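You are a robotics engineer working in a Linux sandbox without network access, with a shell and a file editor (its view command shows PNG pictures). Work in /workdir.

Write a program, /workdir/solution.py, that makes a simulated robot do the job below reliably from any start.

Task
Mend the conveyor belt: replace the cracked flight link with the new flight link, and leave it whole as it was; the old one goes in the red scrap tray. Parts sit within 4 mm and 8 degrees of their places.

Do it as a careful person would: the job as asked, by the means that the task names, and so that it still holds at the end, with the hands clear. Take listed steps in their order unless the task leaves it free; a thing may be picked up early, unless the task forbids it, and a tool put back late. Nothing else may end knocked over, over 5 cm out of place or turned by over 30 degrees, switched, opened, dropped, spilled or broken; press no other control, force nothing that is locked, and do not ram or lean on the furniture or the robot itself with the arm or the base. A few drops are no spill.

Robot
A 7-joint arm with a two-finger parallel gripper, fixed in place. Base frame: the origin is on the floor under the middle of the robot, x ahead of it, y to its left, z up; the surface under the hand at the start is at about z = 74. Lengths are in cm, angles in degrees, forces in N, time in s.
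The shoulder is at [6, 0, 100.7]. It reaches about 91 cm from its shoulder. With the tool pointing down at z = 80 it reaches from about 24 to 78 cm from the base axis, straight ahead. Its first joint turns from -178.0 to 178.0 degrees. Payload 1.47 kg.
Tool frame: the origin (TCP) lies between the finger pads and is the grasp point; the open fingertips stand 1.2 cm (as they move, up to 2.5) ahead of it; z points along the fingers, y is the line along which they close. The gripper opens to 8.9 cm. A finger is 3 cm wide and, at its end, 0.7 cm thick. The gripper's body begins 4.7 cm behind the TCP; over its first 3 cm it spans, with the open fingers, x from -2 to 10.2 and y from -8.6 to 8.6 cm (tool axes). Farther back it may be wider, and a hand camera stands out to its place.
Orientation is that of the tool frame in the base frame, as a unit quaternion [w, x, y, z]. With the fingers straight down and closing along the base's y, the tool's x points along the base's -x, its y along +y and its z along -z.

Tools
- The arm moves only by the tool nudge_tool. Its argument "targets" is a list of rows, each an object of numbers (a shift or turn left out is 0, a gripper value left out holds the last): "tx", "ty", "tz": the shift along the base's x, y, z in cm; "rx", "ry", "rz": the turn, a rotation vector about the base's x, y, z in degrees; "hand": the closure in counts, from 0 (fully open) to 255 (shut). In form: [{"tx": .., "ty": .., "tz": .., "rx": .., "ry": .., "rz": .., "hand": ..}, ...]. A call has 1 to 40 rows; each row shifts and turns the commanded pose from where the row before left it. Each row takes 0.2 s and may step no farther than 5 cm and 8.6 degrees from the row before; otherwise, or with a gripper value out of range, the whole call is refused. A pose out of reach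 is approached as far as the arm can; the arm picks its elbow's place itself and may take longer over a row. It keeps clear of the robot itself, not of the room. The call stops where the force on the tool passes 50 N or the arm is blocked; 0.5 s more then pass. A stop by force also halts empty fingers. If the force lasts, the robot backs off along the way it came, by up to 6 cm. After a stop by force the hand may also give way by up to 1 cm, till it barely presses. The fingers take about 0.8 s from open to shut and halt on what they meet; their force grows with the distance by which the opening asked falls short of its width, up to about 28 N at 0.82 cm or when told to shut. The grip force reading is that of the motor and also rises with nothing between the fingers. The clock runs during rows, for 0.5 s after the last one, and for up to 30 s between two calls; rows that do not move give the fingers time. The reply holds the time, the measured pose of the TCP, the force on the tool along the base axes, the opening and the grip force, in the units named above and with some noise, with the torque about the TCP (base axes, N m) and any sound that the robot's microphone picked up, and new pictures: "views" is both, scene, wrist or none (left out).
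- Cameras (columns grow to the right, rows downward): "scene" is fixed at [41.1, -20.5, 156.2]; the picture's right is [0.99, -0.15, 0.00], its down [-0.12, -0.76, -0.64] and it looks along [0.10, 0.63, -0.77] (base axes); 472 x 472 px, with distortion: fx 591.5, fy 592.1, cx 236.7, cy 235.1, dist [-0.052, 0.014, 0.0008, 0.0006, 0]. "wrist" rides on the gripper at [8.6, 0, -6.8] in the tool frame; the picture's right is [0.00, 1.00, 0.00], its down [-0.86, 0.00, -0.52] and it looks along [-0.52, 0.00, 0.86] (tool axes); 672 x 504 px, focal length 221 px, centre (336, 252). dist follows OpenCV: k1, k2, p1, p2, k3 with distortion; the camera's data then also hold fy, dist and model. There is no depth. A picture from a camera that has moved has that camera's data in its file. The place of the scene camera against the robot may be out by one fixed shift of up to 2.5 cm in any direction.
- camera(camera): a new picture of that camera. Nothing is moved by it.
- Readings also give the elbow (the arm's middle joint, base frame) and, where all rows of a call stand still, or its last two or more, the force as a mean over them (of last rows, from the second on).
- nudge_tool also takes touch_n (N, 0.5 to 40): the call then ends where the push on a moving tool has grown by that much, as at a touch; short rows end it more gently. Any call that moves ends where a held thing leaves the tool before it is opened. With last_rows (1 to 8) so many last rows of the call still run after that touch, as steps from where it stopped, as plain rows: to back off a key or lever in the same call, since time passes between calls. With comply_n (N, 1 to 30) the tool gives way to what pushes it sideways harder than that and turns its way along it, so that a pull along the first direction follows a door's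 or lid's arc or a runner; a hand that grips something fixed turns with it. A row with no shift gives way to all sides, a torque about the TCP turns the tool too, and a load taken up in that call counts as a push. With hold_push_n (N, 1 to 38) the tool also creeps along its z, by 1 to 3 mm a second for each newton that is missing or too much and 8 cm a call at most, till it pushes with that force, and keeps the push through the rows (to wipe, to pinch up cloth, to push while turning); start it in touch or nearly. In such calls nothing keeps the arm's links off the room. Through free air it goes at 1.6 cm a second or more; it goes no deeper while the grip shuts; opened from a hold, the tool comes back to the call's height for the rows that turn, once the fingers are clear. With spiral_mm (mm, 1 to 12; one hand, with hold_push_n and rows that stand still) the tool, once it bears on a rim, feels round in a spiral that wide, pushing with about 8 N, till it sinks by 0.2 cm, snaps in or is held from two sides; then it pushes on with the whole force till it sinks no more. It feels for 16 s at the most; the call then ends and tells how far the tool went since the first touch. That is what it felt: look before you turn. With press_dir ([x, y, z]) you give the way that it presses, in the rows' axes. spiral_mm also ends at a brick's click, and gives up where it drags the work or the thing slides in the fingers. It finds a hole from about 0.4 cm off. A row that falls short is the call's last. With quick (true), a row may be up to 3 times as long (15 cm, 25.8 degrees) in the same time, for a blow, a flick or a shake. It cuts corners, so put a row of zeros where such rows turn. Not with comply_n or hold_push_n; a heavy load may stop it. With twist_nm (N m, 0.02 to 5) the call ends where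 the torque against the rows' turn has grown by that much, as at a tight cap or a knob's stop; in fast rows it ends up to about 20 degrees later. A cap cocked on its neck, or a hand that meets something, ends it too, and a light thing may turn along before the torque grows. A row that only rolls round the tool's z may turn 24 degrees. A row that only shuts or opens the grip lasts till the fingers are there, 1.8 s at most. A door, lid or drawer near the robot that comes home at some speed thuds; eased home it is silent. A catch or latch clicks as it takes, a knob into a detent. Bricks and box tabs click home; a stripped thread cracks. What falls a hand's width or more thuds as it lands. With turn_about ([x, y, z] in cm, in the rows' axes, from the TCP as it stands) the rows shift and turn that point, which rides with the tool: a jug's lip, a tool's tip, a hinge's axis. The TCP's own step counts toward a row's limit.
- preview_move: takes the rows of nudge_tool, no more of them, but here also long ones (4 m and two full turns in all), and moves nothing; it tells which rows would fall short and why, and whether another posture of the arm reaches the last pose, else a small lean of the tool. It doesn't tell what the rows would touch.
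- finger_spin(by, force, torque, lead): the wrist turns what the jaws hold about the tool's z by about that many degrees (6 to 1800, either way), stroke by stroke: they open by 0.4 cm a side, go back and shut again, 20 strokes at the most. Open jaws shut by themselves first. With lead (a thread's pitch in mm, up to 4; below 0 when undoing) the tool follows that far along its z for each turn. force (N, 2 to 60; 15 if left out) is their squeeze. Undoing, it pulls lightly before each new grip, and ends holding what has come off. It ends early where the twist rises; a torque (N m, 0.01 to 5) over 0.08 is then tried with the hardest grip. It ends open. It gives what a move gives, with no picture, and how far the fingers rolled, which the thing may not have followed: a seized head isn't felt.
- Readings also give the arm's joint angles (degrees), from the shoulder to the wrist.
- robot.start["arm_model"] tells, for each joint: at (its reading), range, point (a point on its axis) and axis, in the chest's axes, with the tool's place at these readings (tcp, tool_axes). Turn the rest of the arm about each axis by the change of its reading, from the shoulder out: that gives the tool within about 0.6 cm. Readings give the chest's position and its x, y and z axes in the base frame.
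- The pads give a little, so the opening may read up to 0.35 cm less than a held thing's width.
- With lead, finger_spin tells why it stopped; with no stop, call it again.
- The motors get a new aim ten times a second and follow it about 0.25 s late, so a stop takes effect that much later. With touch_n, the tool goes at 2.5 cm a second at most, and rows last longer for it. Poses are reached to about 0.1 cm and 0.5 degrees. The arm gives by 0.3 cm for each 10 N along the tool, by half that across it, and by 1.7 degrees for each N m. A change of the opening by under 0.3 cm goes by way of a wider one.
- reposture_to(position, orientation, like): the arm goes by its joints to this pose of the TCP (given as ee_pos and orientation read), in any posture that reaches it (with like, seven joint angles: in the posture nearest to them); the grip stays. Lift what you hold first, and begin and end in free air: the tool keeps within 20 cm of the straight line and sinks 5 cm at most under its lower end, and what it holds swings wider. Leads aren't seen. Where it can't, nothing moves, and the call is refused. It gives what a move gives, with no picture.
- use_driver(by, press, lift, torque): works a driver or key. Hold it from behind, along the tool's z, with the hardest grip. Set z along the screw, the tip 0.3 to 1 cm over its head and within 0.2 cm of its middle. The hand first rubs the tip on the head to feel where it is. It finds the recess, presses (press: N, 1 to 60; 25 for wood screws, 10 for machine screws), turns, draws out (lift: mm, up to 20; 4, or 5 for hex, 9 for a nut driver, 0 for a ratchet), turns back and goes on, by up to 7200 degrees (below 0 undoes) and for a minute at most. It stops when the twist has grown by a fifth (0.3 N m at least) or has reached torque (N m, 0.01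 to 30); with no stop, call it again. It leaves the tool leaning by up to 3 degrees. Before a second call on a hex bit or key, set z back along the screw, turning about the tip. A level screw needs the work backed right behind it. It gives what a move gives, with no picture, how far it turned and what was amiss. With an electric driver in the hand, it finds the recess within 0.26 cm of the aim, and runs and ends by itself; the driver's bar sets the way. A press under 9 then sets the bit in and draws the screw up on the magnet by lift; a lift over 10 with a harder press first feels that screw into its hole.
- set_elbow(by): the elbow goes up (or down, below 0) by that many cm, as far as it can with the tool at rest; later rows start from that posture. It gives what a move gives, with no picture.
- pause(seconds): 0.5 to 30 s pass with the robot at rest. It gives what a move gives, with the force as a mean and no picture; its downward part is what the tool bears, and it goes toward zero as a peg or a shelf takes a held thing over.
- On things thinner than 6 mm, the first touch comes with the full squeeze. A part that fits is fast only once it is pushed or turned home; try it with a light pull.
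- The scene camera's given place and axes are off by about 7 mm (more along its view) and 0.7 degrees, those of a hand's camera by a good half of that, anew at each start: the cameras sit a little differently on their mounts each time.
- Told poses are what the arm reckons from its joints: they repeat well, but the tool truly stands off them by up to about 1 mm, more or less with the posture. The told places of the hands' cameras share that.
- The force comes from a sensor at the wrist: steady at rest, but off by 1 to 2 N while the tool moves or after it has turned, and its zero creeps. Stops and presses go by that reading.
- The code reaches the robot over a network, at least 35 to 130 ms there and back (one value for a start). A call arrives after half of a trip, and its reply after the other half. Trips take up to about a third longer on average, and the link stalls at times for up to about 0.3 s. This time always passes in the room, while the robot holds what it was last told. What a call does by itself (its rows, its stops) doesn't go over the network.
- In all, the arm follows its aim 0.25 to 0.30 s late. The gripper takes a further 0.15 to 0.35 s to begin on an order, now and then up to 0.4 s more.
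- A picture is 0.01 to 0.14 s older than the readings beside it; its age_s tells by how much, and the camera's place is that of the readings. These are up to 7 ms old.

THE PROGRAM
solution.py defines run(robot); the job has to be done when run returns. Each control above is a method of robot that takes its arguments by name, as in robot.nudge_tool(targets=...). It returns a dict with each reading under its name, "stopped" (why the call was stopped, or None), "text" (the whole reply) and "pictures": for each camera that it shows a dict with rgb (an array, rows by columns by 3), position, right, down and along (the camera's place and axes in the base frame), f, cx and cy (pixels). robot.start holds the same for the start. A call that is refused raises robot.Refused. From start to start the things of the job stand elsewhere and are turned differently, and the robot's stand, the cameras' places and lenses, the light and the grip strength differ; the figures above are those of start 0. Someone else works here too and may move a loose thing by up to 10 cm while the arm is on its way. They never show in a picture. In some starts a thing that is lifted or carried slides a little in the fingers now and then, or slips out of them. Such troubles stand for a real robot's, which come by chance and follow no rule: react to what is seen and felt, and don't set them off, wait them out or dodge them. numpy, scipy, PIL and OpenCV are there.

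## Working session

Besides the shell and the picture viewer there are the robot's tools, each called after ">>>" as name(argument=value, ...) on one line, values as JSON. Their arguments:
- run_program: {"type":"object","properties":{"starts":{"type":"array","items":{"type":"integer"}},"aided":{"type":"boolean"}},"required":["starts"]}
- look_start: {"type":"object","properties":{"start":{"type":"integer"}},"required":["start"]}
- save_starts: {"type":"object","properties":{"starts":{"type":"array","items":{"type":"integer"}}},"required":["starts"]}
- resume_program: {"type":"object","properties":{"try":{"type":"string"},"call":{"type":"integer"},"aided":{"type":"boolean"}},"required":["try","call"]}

Start 0 reads:
t: 0.0
ee_pos: [25.9, 32.45, 106.3]
orientation: [0.0, 0.0, 1.0, 0.0]
wrist_force: [0.0, 0.0, 0.0]
ft_torque: [0.0, 0.0, 0.0]
finger_gap: 8.88
grasp_force: 0.1
joint angles: [58.4, -19.1, 0.0, 120.4, 0.0, 78.6, -121.5]
elbow: [3.6, -3.89, 130.09]
chest position: [0.01, -0.0, 100.69]
chest axes: [[1.0, 0.0004, 0.0], [-0.0004, 1.0, 0.0], [0.0, 0.0, 1.0]]
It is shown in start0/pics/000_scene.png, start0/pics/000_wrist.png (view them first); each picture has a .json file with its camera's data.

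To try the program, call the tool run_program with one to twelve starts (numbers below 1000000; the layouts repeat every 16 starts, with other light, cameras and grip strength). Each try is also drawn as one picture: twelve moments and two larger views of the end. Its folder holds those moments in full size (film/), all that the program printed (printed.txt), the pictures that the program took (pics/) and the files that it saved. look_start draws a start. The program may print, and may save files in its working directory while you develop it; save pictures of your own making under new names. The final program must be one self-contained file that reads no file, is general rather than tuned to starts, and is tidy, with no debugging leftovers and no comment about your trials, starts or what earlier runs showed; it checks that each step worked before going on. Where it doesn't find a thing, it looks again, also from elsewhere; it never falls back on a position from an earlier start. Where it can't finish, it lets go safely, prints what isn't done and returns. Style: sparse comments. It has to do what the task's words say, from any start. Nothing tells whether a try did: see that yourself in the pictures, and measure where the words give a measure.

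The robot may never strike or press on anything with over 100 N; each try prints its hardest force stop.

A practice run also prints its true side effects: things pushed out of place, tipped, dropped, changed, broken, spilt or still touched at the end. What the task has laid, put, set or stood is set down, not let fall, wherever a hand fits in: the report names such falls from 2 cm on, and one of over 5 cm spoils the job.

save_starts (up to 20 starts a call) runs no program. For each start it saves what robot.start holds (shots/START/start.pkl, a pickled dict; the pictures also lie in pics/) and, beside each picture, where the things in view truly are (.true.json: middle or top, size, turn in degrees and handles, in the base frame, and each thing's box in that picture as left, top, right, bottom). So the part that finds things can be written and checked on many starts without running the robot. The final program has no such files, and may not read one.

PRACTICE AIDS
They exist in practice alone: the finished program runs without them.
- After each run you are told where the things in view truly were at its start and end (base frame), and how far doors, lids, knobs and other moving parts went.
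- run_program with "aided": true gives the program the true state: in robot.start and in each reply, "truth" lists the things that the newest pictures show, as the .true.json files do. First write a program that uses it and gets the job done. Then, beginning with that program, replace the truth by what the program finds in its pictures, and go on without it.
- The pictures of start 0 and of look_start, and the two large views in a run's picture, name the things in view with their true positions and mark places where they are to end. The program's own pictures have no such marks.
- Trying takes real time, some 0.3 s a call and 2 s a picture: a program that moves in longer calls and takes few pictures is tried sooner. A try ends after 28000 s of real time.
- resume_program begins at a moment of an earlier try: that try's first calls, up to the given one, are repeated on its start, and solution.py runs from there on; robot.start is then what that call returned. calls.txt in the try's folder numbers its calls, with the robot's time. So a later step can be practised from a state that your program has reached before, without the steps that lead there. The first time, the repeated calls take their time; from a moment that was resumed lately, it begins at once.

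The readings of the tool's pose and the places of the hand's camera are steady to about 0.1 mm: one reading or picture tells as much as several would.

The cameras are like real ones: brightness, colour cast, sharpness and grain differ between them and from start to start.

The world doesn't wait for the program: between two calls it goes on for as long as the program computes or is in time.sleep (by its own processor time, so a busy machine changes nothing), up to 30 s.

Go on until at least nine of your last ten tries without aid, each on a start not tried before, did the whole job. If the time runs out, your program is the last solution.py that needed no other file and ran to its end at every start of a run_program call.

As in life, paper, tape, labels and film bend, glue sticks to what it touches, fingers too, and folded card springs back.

```bash
cd /workdir; ls -laR . | head -50; cat start0/pics/*.json; nproc; free -g; python3 -c "import cv2,scipy,numpy;print(cv2.__version__,scipy.__version__,numpy.__version__)"
```

```text
.:
total 16
drwxr-xr-x  4 agent agent 4096 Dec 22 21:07 .
drwxr-xr-x 22 root  root  4096 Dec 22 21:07 ..
drwxr-xr-x  2 agent agent 4096 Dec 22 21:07 pics
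drwxr-xr-x  3 agent agent 4096 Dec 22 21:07 start0

./pics:
total 8
drwxr-xr-x 2 agent agent 4096 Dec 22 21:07 .
drwxr-xr-x 4 agent agent 4096 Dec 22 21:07 ..

./start0:
total 12
drwxr-xr-x 3 agent agent 4096 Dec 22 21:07 .
drwxr-xr-x 4 agent agent 4096 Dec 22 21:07 ..
drwxr-xr-x 2 agent agent 4096 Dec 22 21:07 pics

./start0/pics:
total 744
drwxr-xr-x 2 agent agent   4096 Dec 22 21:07 .
drwxr-xr-x 3 agent agent   4096 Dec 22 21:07 ..
-rw-r--r-- 1 agent agent    270 Jan  1  1970 000_scene.json
-rw-r--r-- 1 agent agent 340617 Jan  1  1970 000_scene.png
-rw-r--r-- 1 agent agent    193 Jan  1  1970 000_wrist.json
-rw-r--r-- 1 agent agent 400037 Jan  1  1970 000_wrist.png
{"position": [41.1, -20.5, 156.2], "right": [0.9882, -0.1535, 0.0], "down": [-0.1184, -0.7622, -0.6364], "along": [0.0977, 0.6288, -0.7714], "f": 591.5, "cx": 236.7, "cy": 235.1, "fy": 592.1, "dist": [-0.052, 0.014, 0.0008, 0.0006, 0], "model": "radial", "age_s": 0.088}{"position": [17.29, 32.43, 113.06], "right": [-0.0006, 1.0, -0.0014], "down": [0.8566, 0.0012, 0.516], "along": [0.516, -0.0009, -0.8566], "f": 221.3, "cx": 336.0, "cy": 252.0, "age_s": 0.029}2
               total        used        free      shared  buff/cache   available
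Mem:               3           0           3           0           0           3
Swap:              0           0           0
4.12.0 1.16.1 2.3.5
```

View /workdir/start0/pics/000_scene.png

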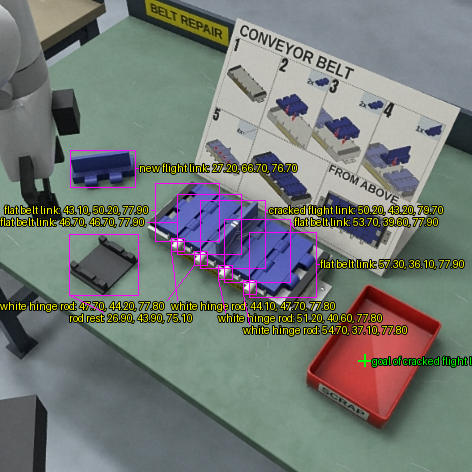

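View /workdir/start0/pics/000_wrist.png

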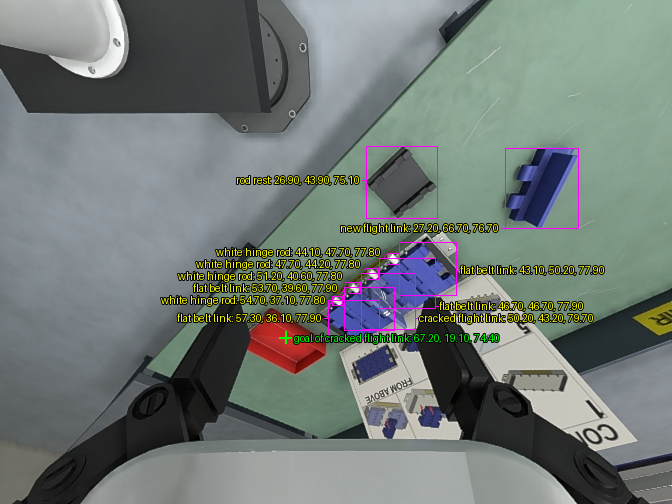

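>>> save_starts(starts=[0,1,2,3,4,5,6,7,8,9,10,11,12,13,14,15])

```text
shots/0: start.pkl, pics/000_scene.true.json, pics/000_wrist.true.json
shots/1: start.pkl, pics/000_scene.true.json, pics/000_wrist.true.json
shots/2: start.pkl, pics/000_scene.true.json, pics/000_wrist.true.json
shots/3: start.pkl, pics/000_scene.true.json, pics/000_wrist.true.json
shots/4: start.pkl, pics/000_scene.true.json, pics/000_wrist.true.json
shots/5: start.pkl, pics/000_scene.true.json, pics/000_wrist.true.json
shots/6: start.pkl, pics/000_scene.true.json, pics/000_wrist.true.json
shots/7: start.pkl, pics/000_scene.true.json, pics/000_wrist.true.json
shots/8: start.pkl, pics/000_scene.true.json, pics/000_wrist.true.json
shots/9: start.pkl, pics/000_scene.true.json, pics/000_wrist.true.json
shots/10: start.pkl, pics/000_scene.true.json, pics/000_wrist.true.json
shots/11: start.pkl, pics/000_scene.true.json, pics/000_wrist.true.json
shots/12: start.pkl, pics/000_scene.true.json, pics/000_wrist.true.json
shots/13: start.pkl, pics/000_scene.true.json, pics/000_wrist.true.json
shots/14: start.pkl, pics/000_scene.true.json, pics/000_wrist.true.json
shots/15: start.pkl, pics/000_scene.true.json, pics/000_wrist.true.json
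```

```bash
cd /workdir; ls -R shots/0; cat shots/0/pics/000_scene.true.json; echo; python3 -c "
import pickle
d=pickle.load(open('shots/0/start.pkl','rb'))
for k,v in d.items():
    if k=='pictures':
        for c,p in v.items(): print(c,{a:(b if a!='rgb' else b.shape) for a,b in p.items()})
    else: print(k,v)
"
python3 -c "
from PIL import Image
import pickle
for name in ['scene','wrist']:
  ims=[Image.fromarray(pickle.load(open(f'shots/{i}/start.pkl','rb'))['pictures'][name]['rgb']) for i in range(16)]
  print([i.size for i in ims])
  w,h=ims[0].size
  M=Image.new('RGB',(w*4,h*4))
  for i,im in enumerate(ims): M.paste(im,(i%4*w,i//4*h))
  M.save(f'pics/all_{name}.png')
"
```

```text
shots/0:
pics
start.pkl

shots/0/pics:
000_scene.json
000_scene.png
000_scene.true.json
000_wrist.json
000_wrist.png
000_wrist.true.json
{"time_s": 0.0, "things": [{"name": "flat belt link", "centre": [43.1, 50.2, 77.9], "size": [6.8, 12.0, 1.8], "yaw": -45.0, "tilt": 0, "foot_top_z": [77.0, 78.8], "box": [155, 183, 219, 241]}, {"name": "flat belt link", "centre": [46.7, 46.7, 77.9], "size": [6.8, 12.0, 1.8], "yaw": -45.0, "tilt": 0, "foot_top_z": [77.0, 78.8], "box": [177, 194, 241, 254]}, {"name": "flat belt link", "centre": [53.7, 39.6, 77.9], "size": [6.8, 12.0, 1.8], "yaw": -45.0, "tilt": 0, "foot_top_z": [77.0, 78.8], "box": [224, 219, 290, 282]}, {"name": "flat belt link", "centre": [57.3, 36.1, 77.9], "size": [6.8, 12.0, 1.8], "yaw": -45.0, "tilt": 0, "foot_top_z": [77.0, 78.8], "box": [249, 232, 316, 297]}, {"name": "new flight link", "centre": [27.2, 66.7, 76.7], "size": [6.8, 12.0, 5.4], "yaw": -89.0, "tilt": 0, "foot_top_z": [74.0, 79.4], "box": [70, 150, 135, 187]}, {"name": "white hinge rod", "centre": [44.1, 47.7, 77.8], "size": [1.3, 1.3, 13.9], "yaw": -45.0, "tilt": 90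, "foot_top_z": [77.2, 78.5], "box": [171, 238, 184, 251]}, {"name": "white hinge rod", "centre": [47.7, 44.2, 77.8], "size": [1.3, 1.3, 13.9], "yaw": -45.0, "tilt": 90, "foot_top_z": [77.2, 78.5], "box": [194, 251, 207, 265]}, {"name": "white hinge rod", "centre": [51.2, 40.6, 77.8], "size": [1.3, 1.3, 13.9], "yaw": -45.0, "tilt": 90, "foot_top_z": [77.2, 78.5], "box": [218, 265, 232, 279]}, {"name": "white hinge rod", "centre": [54.7, 37.1, 77.8], "size": [1.3, 1.3, 13.9], "yaw": -45.0, "tilt": 90, "foot_top_z": [77.2, 78.5], "box": [243, 280, 256, 294]}, {"name": "cracked flight link", "centre": [50.2, 43.2, 79.7], "size": [6.8, 12.0, 5.4], "yaw": -45.0, "tilt": 0, "foot_top_z": [77.0, 82.4], "box": [200, 200, 265, 268]}, {"name": "scrap tray", "top": [67.2, 19.1, 74.4], "size": [12.4, 18.4], "yaw": -45.0}, {"name": "rod rest", "centre": [26.9, 43.9, 75.1], "size": [8.0, 9.0, 2.2], "yaw": -45.0, "tilt": 0, "foot_top_z": [74.0, 76.2], "box": [69, 234, 138, 295]}]}
stopped None
text t: 0.0
ee_pos: [25.9, 32.45, 106.3]
orientation: [0.0, 0.0, 1.0, 0.0]
wrist_force: [0.0, 0.0, 0.0]
ft_torque: [0.0, 0.0, 0.0]
finger_gap: 8.88
grasp_force: 0.1
joint angles: [58.4, -19.1, 0.0, 120.4, 0.0, 78.6, -121.5]
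elbow: [3.6, -3.89, 130.09]
chest position: [0.01, -0.0, 100.69]
chest axes: [[1.0, 0.0004, 0.0], [-0.0004, 1.0, 0.0], [0.0, 0.0, 1.0]]
t 0.0
ee_pos [25.9, 32.45, 106.3]
orientation [0.0, 0.0, 1.0, 0.0]
wrist_force [0.0, 0.0, 0.0]
ft_torque [0.0, 0.0, 0.0]
finger_gap 8.88
grasp_force 0.1
joint angles [58.4, -19.1, 0.0, 120.4, 0.0, 78.6, -121.5]
elbow [3.6, -3.89, 130.09]
chest position [0.01, -0.0, 100.69]
chest axes [[1.0, 0.0004, 0.0], [-0.0004, 1.0, 0.0], [0.0, 0.0, 1.0]]
scene {'position': array([ 41.1, -20.5, 156.2]), 'right': array([ 0.9882, -0.1535,  0.    ]), 'down': array([-0.1184, -0.7622, -0.6364]), 'along': array([ 0.0977,  0.6288, -0.7714]), 'f': 591.5, 'cx': 236.7, 'cy': 235.1, 'fy': 592.1, 'dist': array([-0.052 ,  0.014 ,  0.0008,  0.0006,  0.    ]), 'model': 'radial', 'age_s': 0.088, 'rgb': (472, 472, 3)}
wrist {'position': array([ 17.29,  32.43, 113.06]), 'right': array([-6.0e-04,  1.0e+00, -1.4e-03]), 'down': array([0.8566, 0.0012, 0.516 ]), 'along': array([ 0.516 , -0.0009, -0.8566]), 'f': 221.3, 'cx': 336.0, 'cy': 252.0, 'age_s': 0.029, 'rgb': (504, 672, 3)}
arm_model {'at': [58.43, -19.1, 0.01, 120.44, 0.01, 78.65, -121.53], 'range': [[-175.0, 175.0], [-116.0, 118.0], [-175.0, 175.0], [-3.0, 181.0], [-175.0, 175.0], [-95.0, 178.0], [-175.0, 175.0]], 'point': [[6.0, 0.0, 0.0], [6.0, 0.0, 0.0], [0.98, -8.17, 27.69], [3.58, -3.94, 29.4], [21.95, 25.97, 30.27], [21.95, 25.97, 30.27], [25.93, 32.45, 20.57]], 'axis': [[0.0, 0.0, 1.0], [-0.852, 0.5235, 0.0], [-0.1713, -0.2788, 0.9449], [-0.8521, 0.5234, 0.0], [0.5132, 0.8354, -0.1967], [-0.8521, 0.5234, 0.0002], [-0.0001, 0.0003, -1.0]], 'slides': [False, False, False, False, False, False, False], 'tcp': [25.93, 32.45, 5.59], 'tool_axes': [[-1.0, 0.0005, 0.0001], [0.0005, 1.0, 0.0003], [-0.0001, 0.0003, -1.0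]]}
[(472, 472), (472, 472), (472, 472), (472, 472), (472, 472), (472, 472), (472, 472), (472, 472), (472, 472), (472, 472), (472, 472), (472, 472), (472, 472), (472, 472), (472, 472), (472, 472)]
[(672, 504), (672, 504), (672, 504), (672, 504), (672, 504), (672, 504), (672, 504), (672, 504), (672, 504), (672, 504), (672, 504), (672, 504), (672, 504), (672, 504), (672, 504), (672, 504)]
```

View /workdir/pics/all_scene.png

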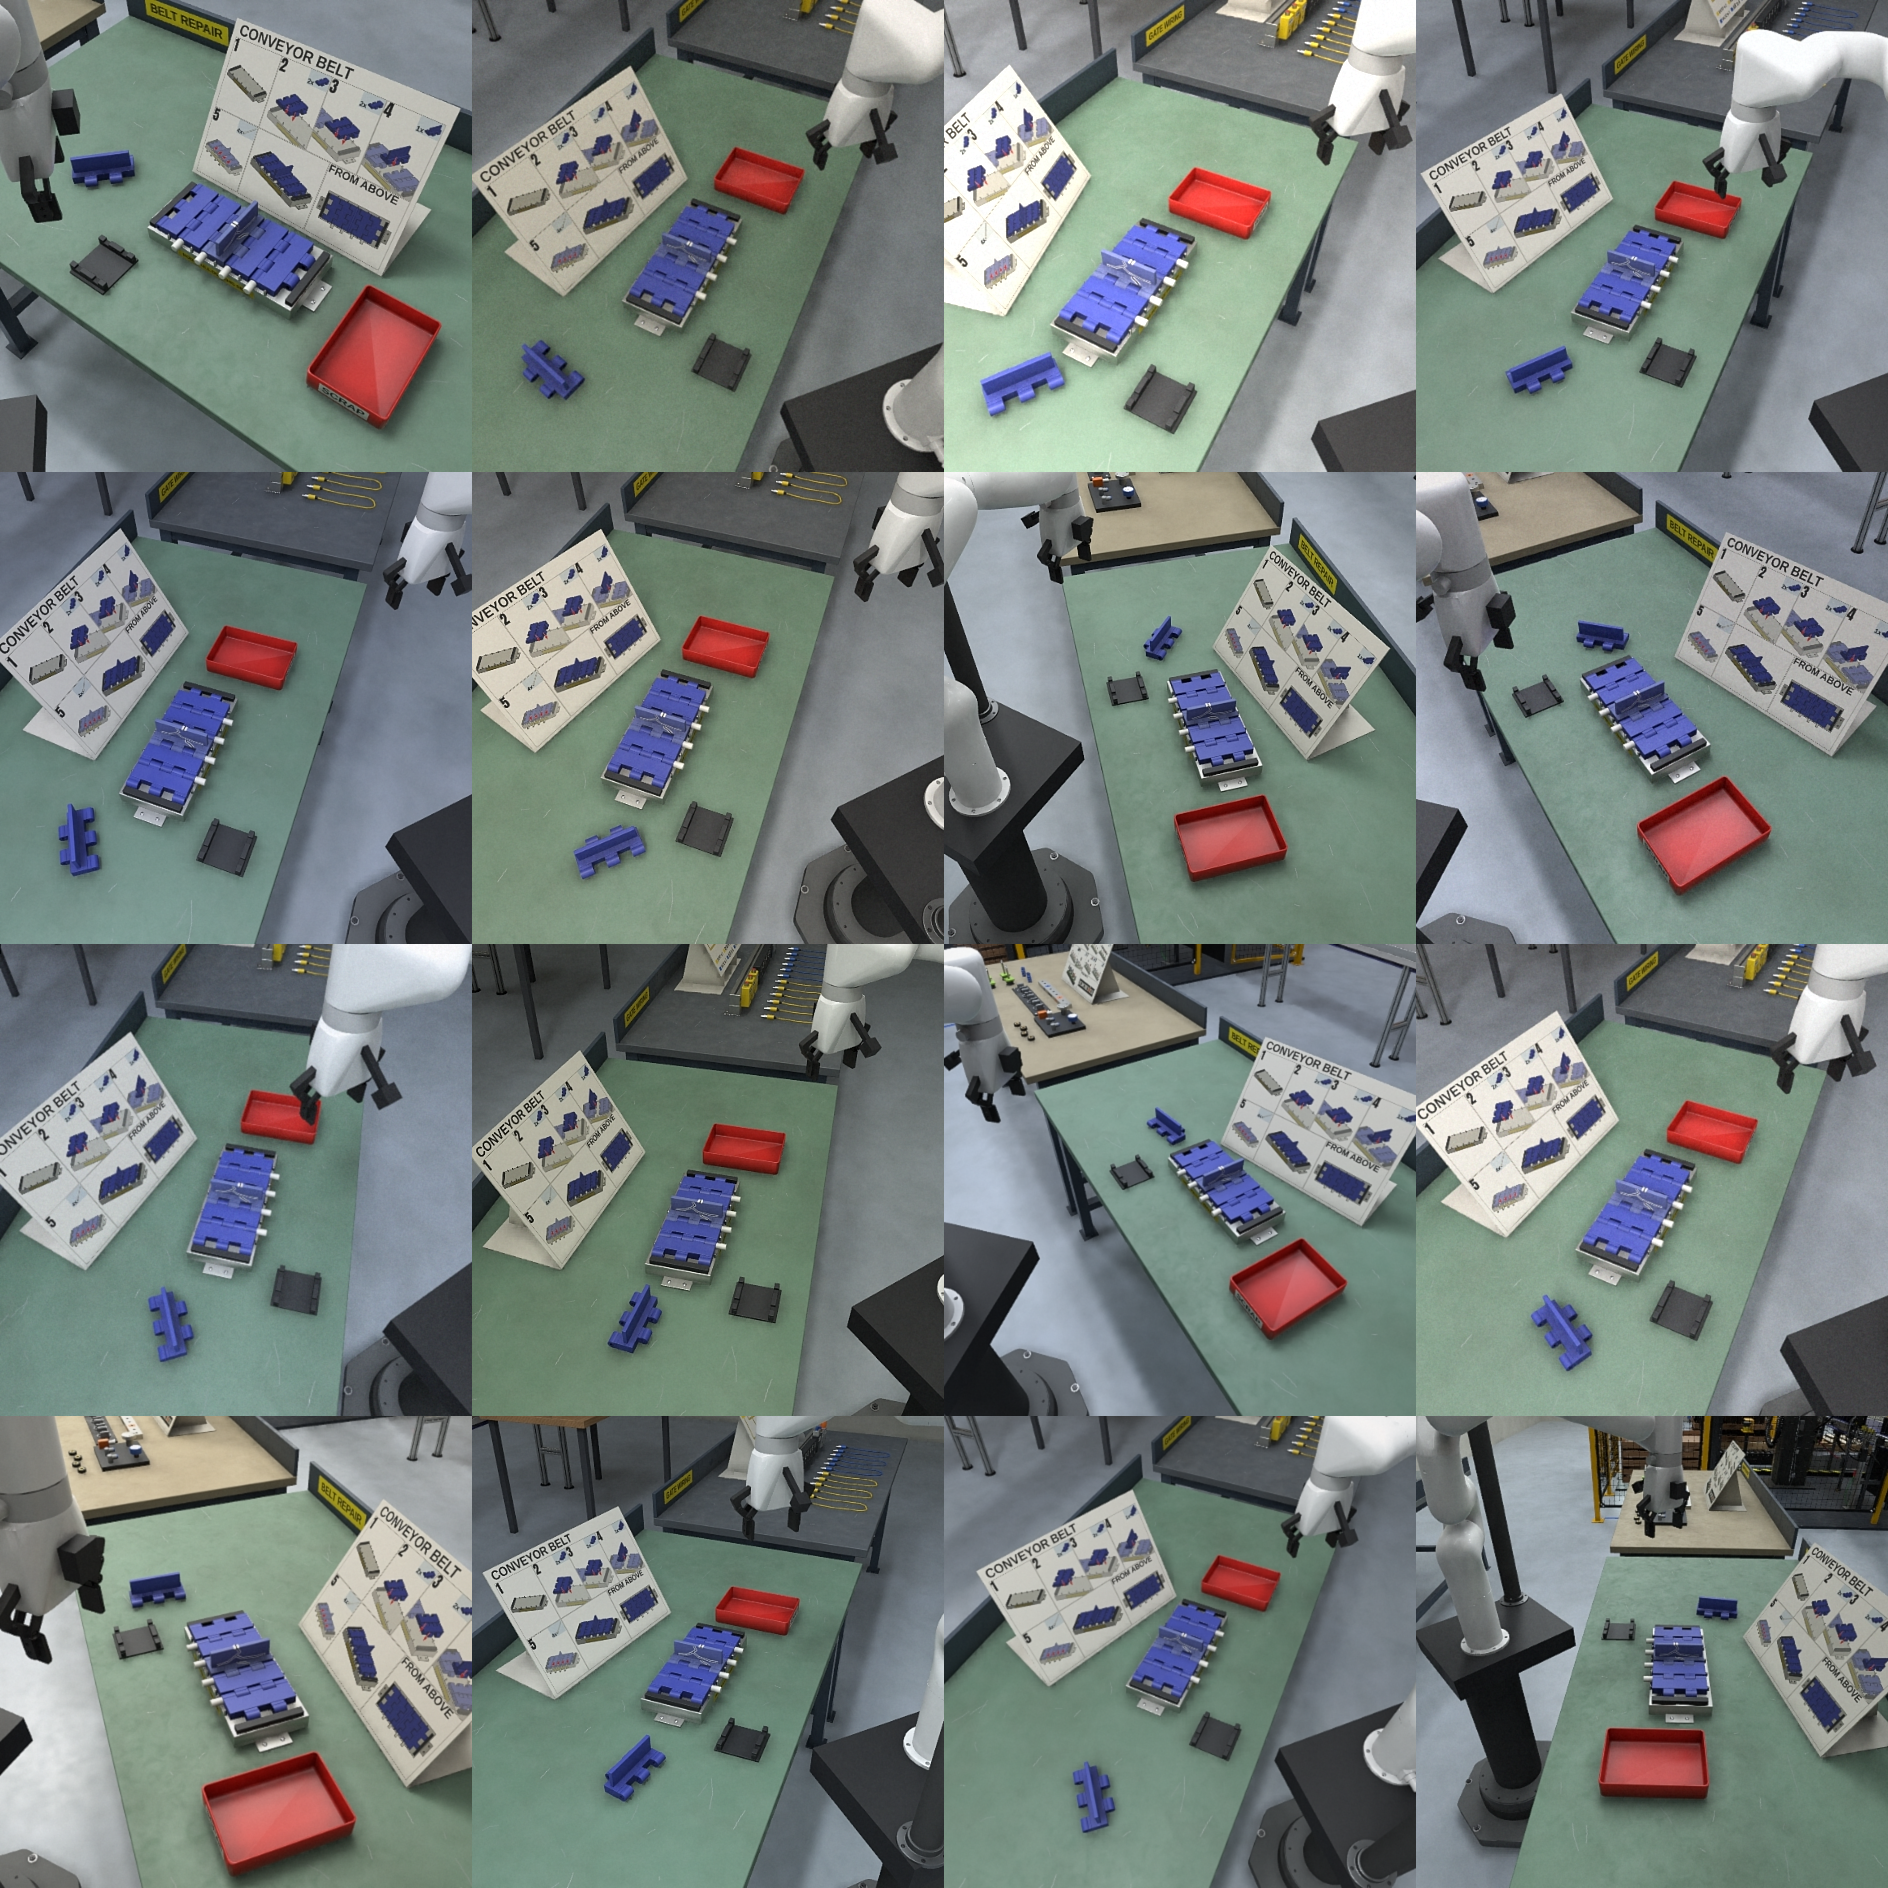

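View /workdir/pics/all_wrist.png

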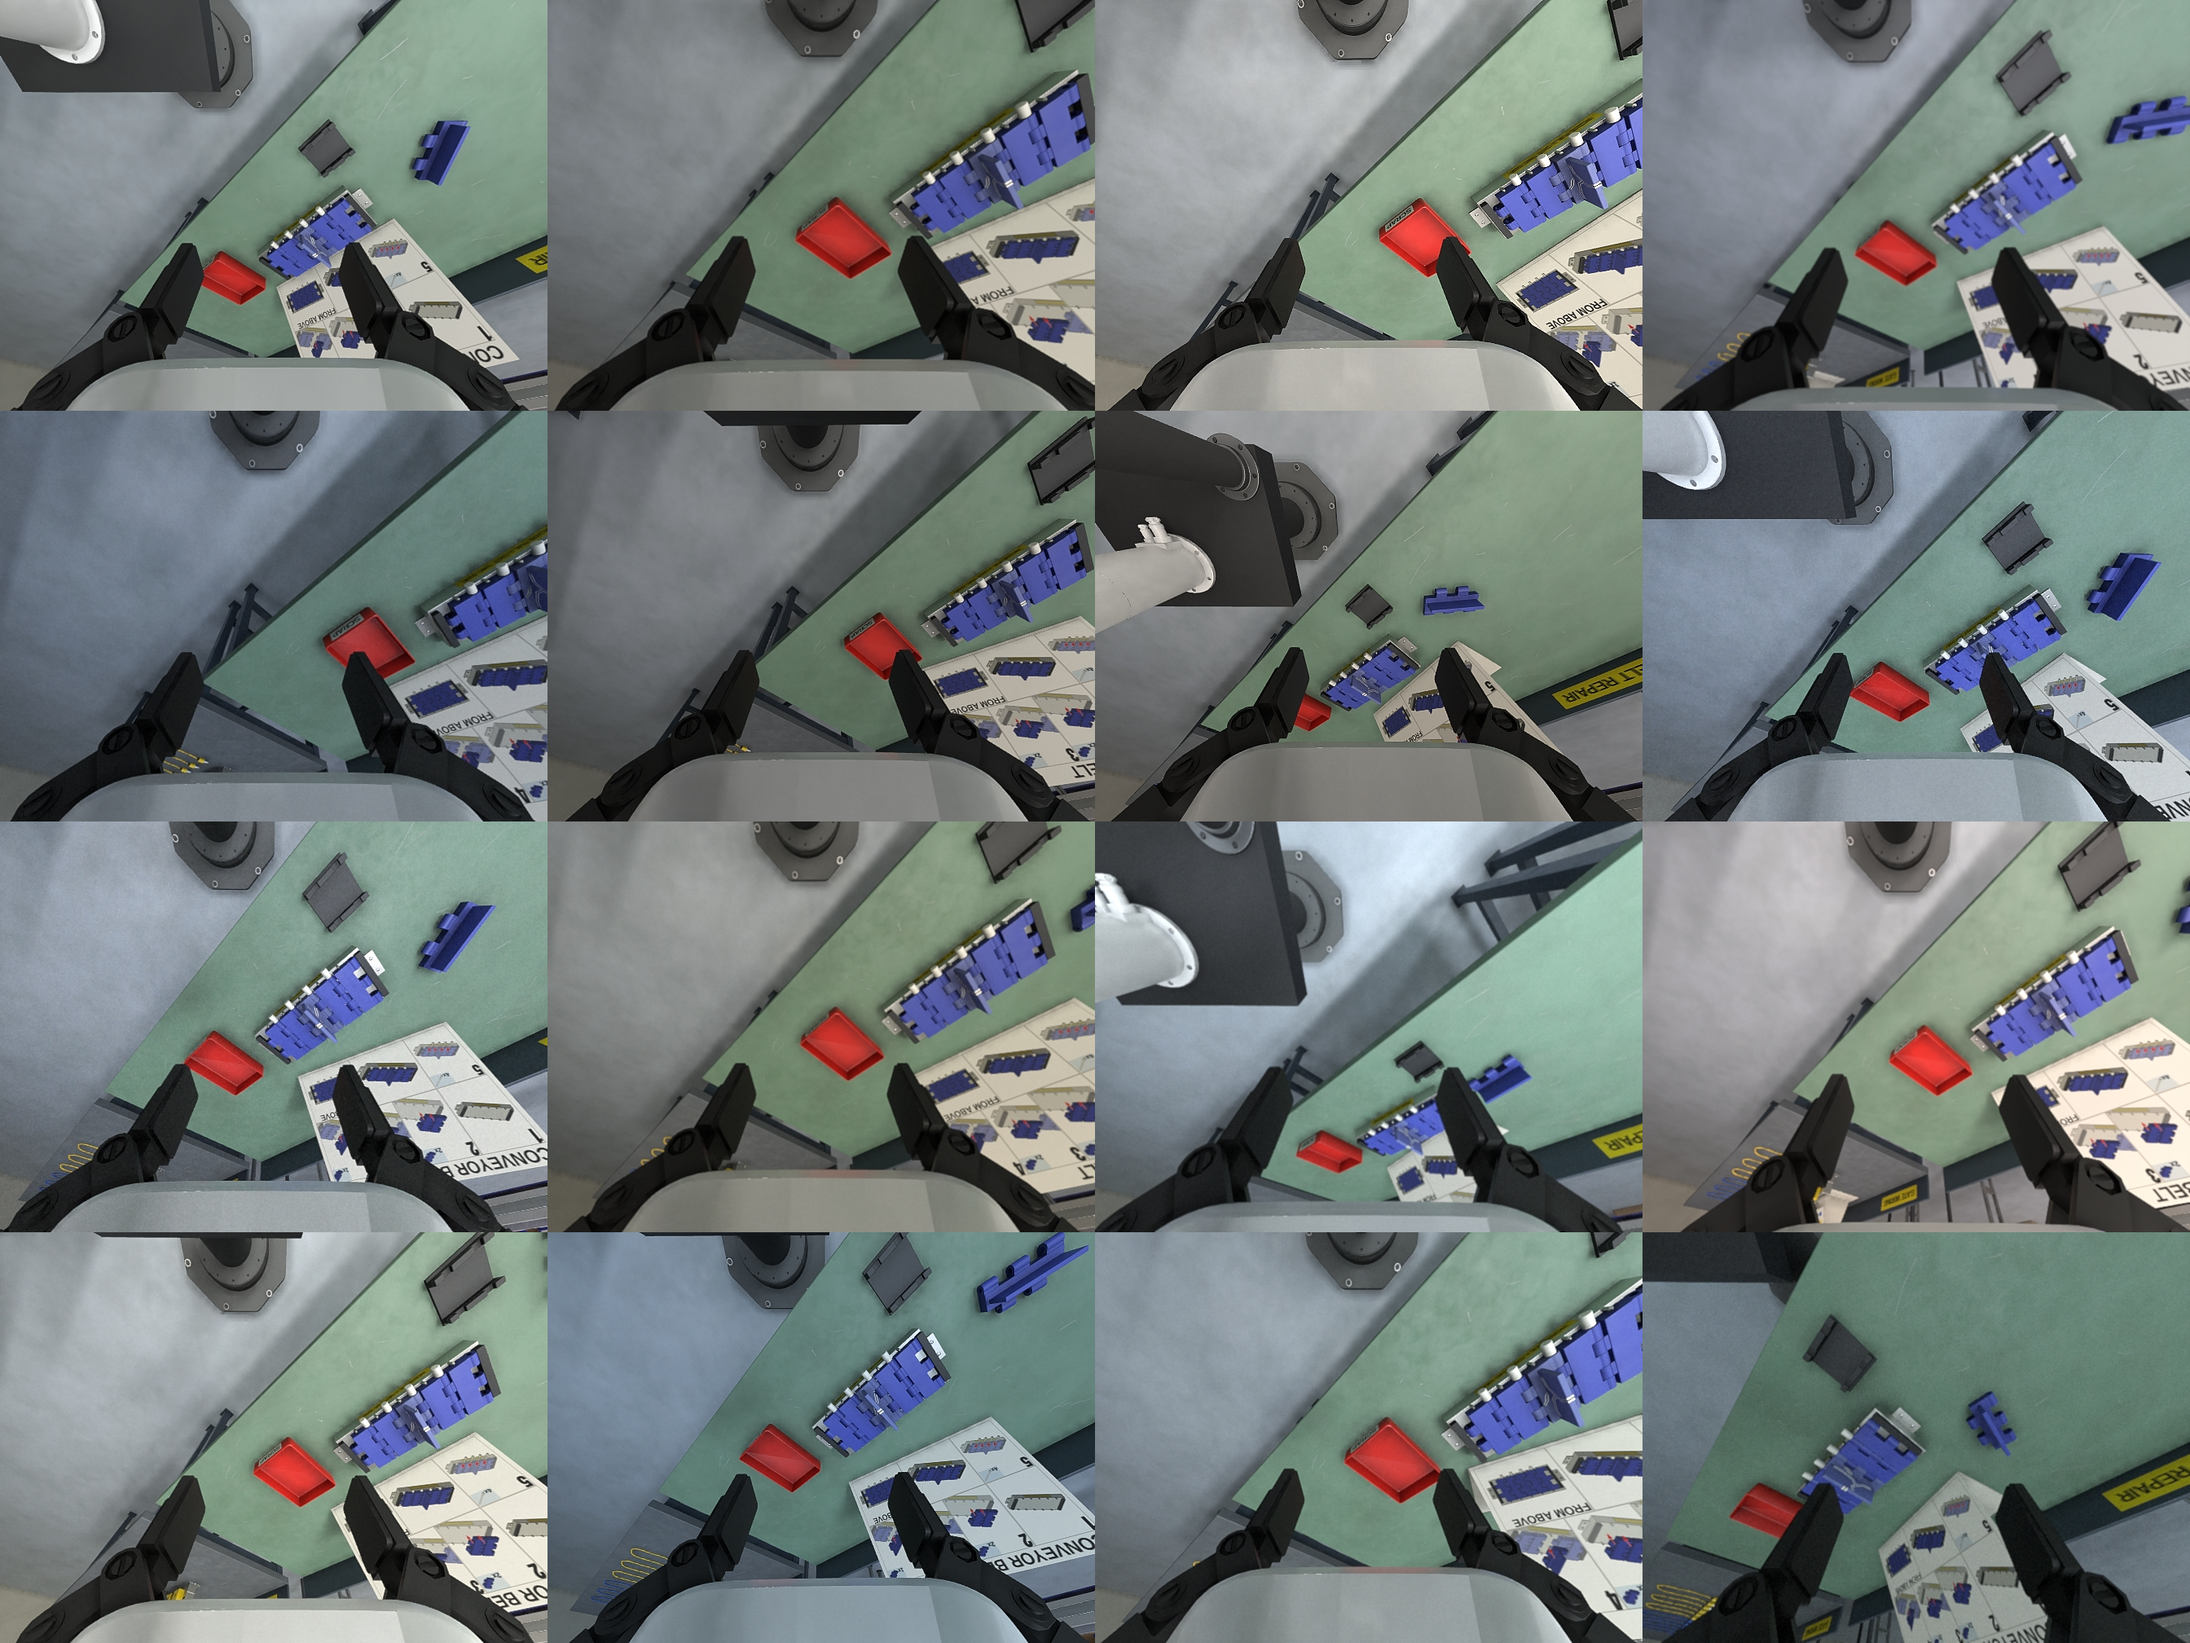

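```bash
cd /workdir; cat > tab.py <<'E'
import json,pickle,numpy as np
from scipy.spatial.transform import Rotation as R
for i in range(16):
    T=json.load(open(f'shots/{i}/pics/000_scene.true.json'))['things']
    d=pickle.load(open(f'shots/{i}/start.pkl','rb'))
    g=lambda n:[t for t in T if t['name']==n]
    c=g('cracked flight link')[0]; C=np.array(c['centre']); y=np.radians(c['yaw'])
    M=np.array([[np.cos(y),np.sin(y),0],[-np.sin(y),np.cos(y),0],[0,0,1]])
    rel=lambda t:(np.round(M@(np.array(t.get('centre',t.get('top')))-C),1).tolist(),round(t['yaw']-c['yaw']))
    print(i,c['centre'],c['yaw'],c['size'],'r',np.hypot(*C[:2]).round(1),'new',rel(g('new flight link')[0]),'tray',rel(g('scrap tray')[0]),g('scrap tray')[0]['size'],'rest',rel(g('rod rest')[0]))
    print('    rods',[rel(t)[0] for t in g('white hinge rod')],'flat',[rel(t)[0][0] for t in g('flat belt link')], set(t['name'] for t in T)-{'flat belt link','white hinge rod','rod rest','scrap tray','new flight link','cracked flight link'})
    w=d['pictures']['wrist'];q=d['orientation'];Rt=R.from_quat(q[1:]+q[:1]).as_matrix()
    print('    ee',d['ee_pos'],q,'chest',d['chest position'],'cam',(Rt.T@(w['position']-d['ee_pos'])).round(2),(Rt.T@w['along']).round(3),(Rt.T@w['right']).round(3),w['f'],w.get('dist'), d['arm_model']['point'][0])
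E
python3 tab.py
python3 -c "
from PIL import Image
import pickle
L=lambda i,n:Image.fromarray(pickle.load(open(f'shots/{i}/start.pkl','rb'))['pictures'][n]['rgb'])
M=Image.new('RGB',(1800,1400))
M.paste(L(0,'scene').crop((180,10,472,280)).resize((876,810),Image.LANCZOS),(0,0))
M.paste(L(14,'wrist').crop((420,40,672,280)).resize((882,840),Image.LANCZOS),(900,0))
M.paste(L(0,'scene').crop((50,130,350,330)).resize((900,600),Image.LANCZOS),(0,810))
M.paste(L(13,'wrist').crop((372,0,672,180)).resize((900,540),Image.LANCZOS),(900,850))
M.save('pics/z.png')"
```

```text
0 [50.2, 43.2, 79.7] -45.0 [6.8, 12.0, 5.4] r 66.2 new ([-32.9, 0.4, -3.0], -44) tray ([29.1, -5.0, -5.3], 0) [12.4, 18.4] rest ([-17.0, -16.0, -4.6], 0)
    rods [[-7.5, -1.1, -1.9], [-2.5, -1.1, -1.9], [2.5, -1.1, -1.9], [7.5, -1.1, -1.9]] flat [-10.0, -4.9, 5.0, 10.0] set()
    ee [25.9, 32.45, 106.3] [0.0, 0.0, 1.0, 0.0] chest [0.01, -0.0, 100.69] cam [ 8.61 -0.02 -6.76] [-0.516 -0.001  0.857] [0.001 1.    0.001] 221.3 None [6.0, 0.0, 0.0]
1 [50.2, 29.0, 79.7] -45.0 [6.8, 12.0, 5.4] r 58.0 new ([-33.0, 11.8, -3.0], 167) tray ([29.0, -4.9, -5.3], 0) [12.4, 18.4] rest ([-17.0, -16.0, -4.6], 0)
    rods [[-7.5, -1.1, -1.9], [-2.5, -1.1, -1.9], [2.5, -1.1, -1.9], [7.5, -1.1, -1.9]] flat [-10.0, -4.9, 4.9, 10.0] {'red scrap tray'}
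    ee [46.28, -0.03, 101.21] [0.001, 0.0, 1.0, 0.0] chest [0.0, 0.0, 100.69] cam [ 8.61  0.   -6.74] [-0.516  0.001  0.857] [ 0.     1.    -0.001] 221.3 None [6.0, 0.0, 0.0]Traceback (most recent call last):
  File "/workdir/tab.py", line 10, in <module>
    print(i,c['centre'],c['yaw'],c['size'],'r',np.hypot(*C[:2]).round(1),'new',rel(g('new flight link')[0]),'tray',rel(g('scrap tray')[0]),g('scrap tray')[0]['size'],'rest',rel(g('rod rest')[0]))
                                                                                                                                                                                 ~~~~~~~~~~~~~^^^
IndexError: list index out of range
```

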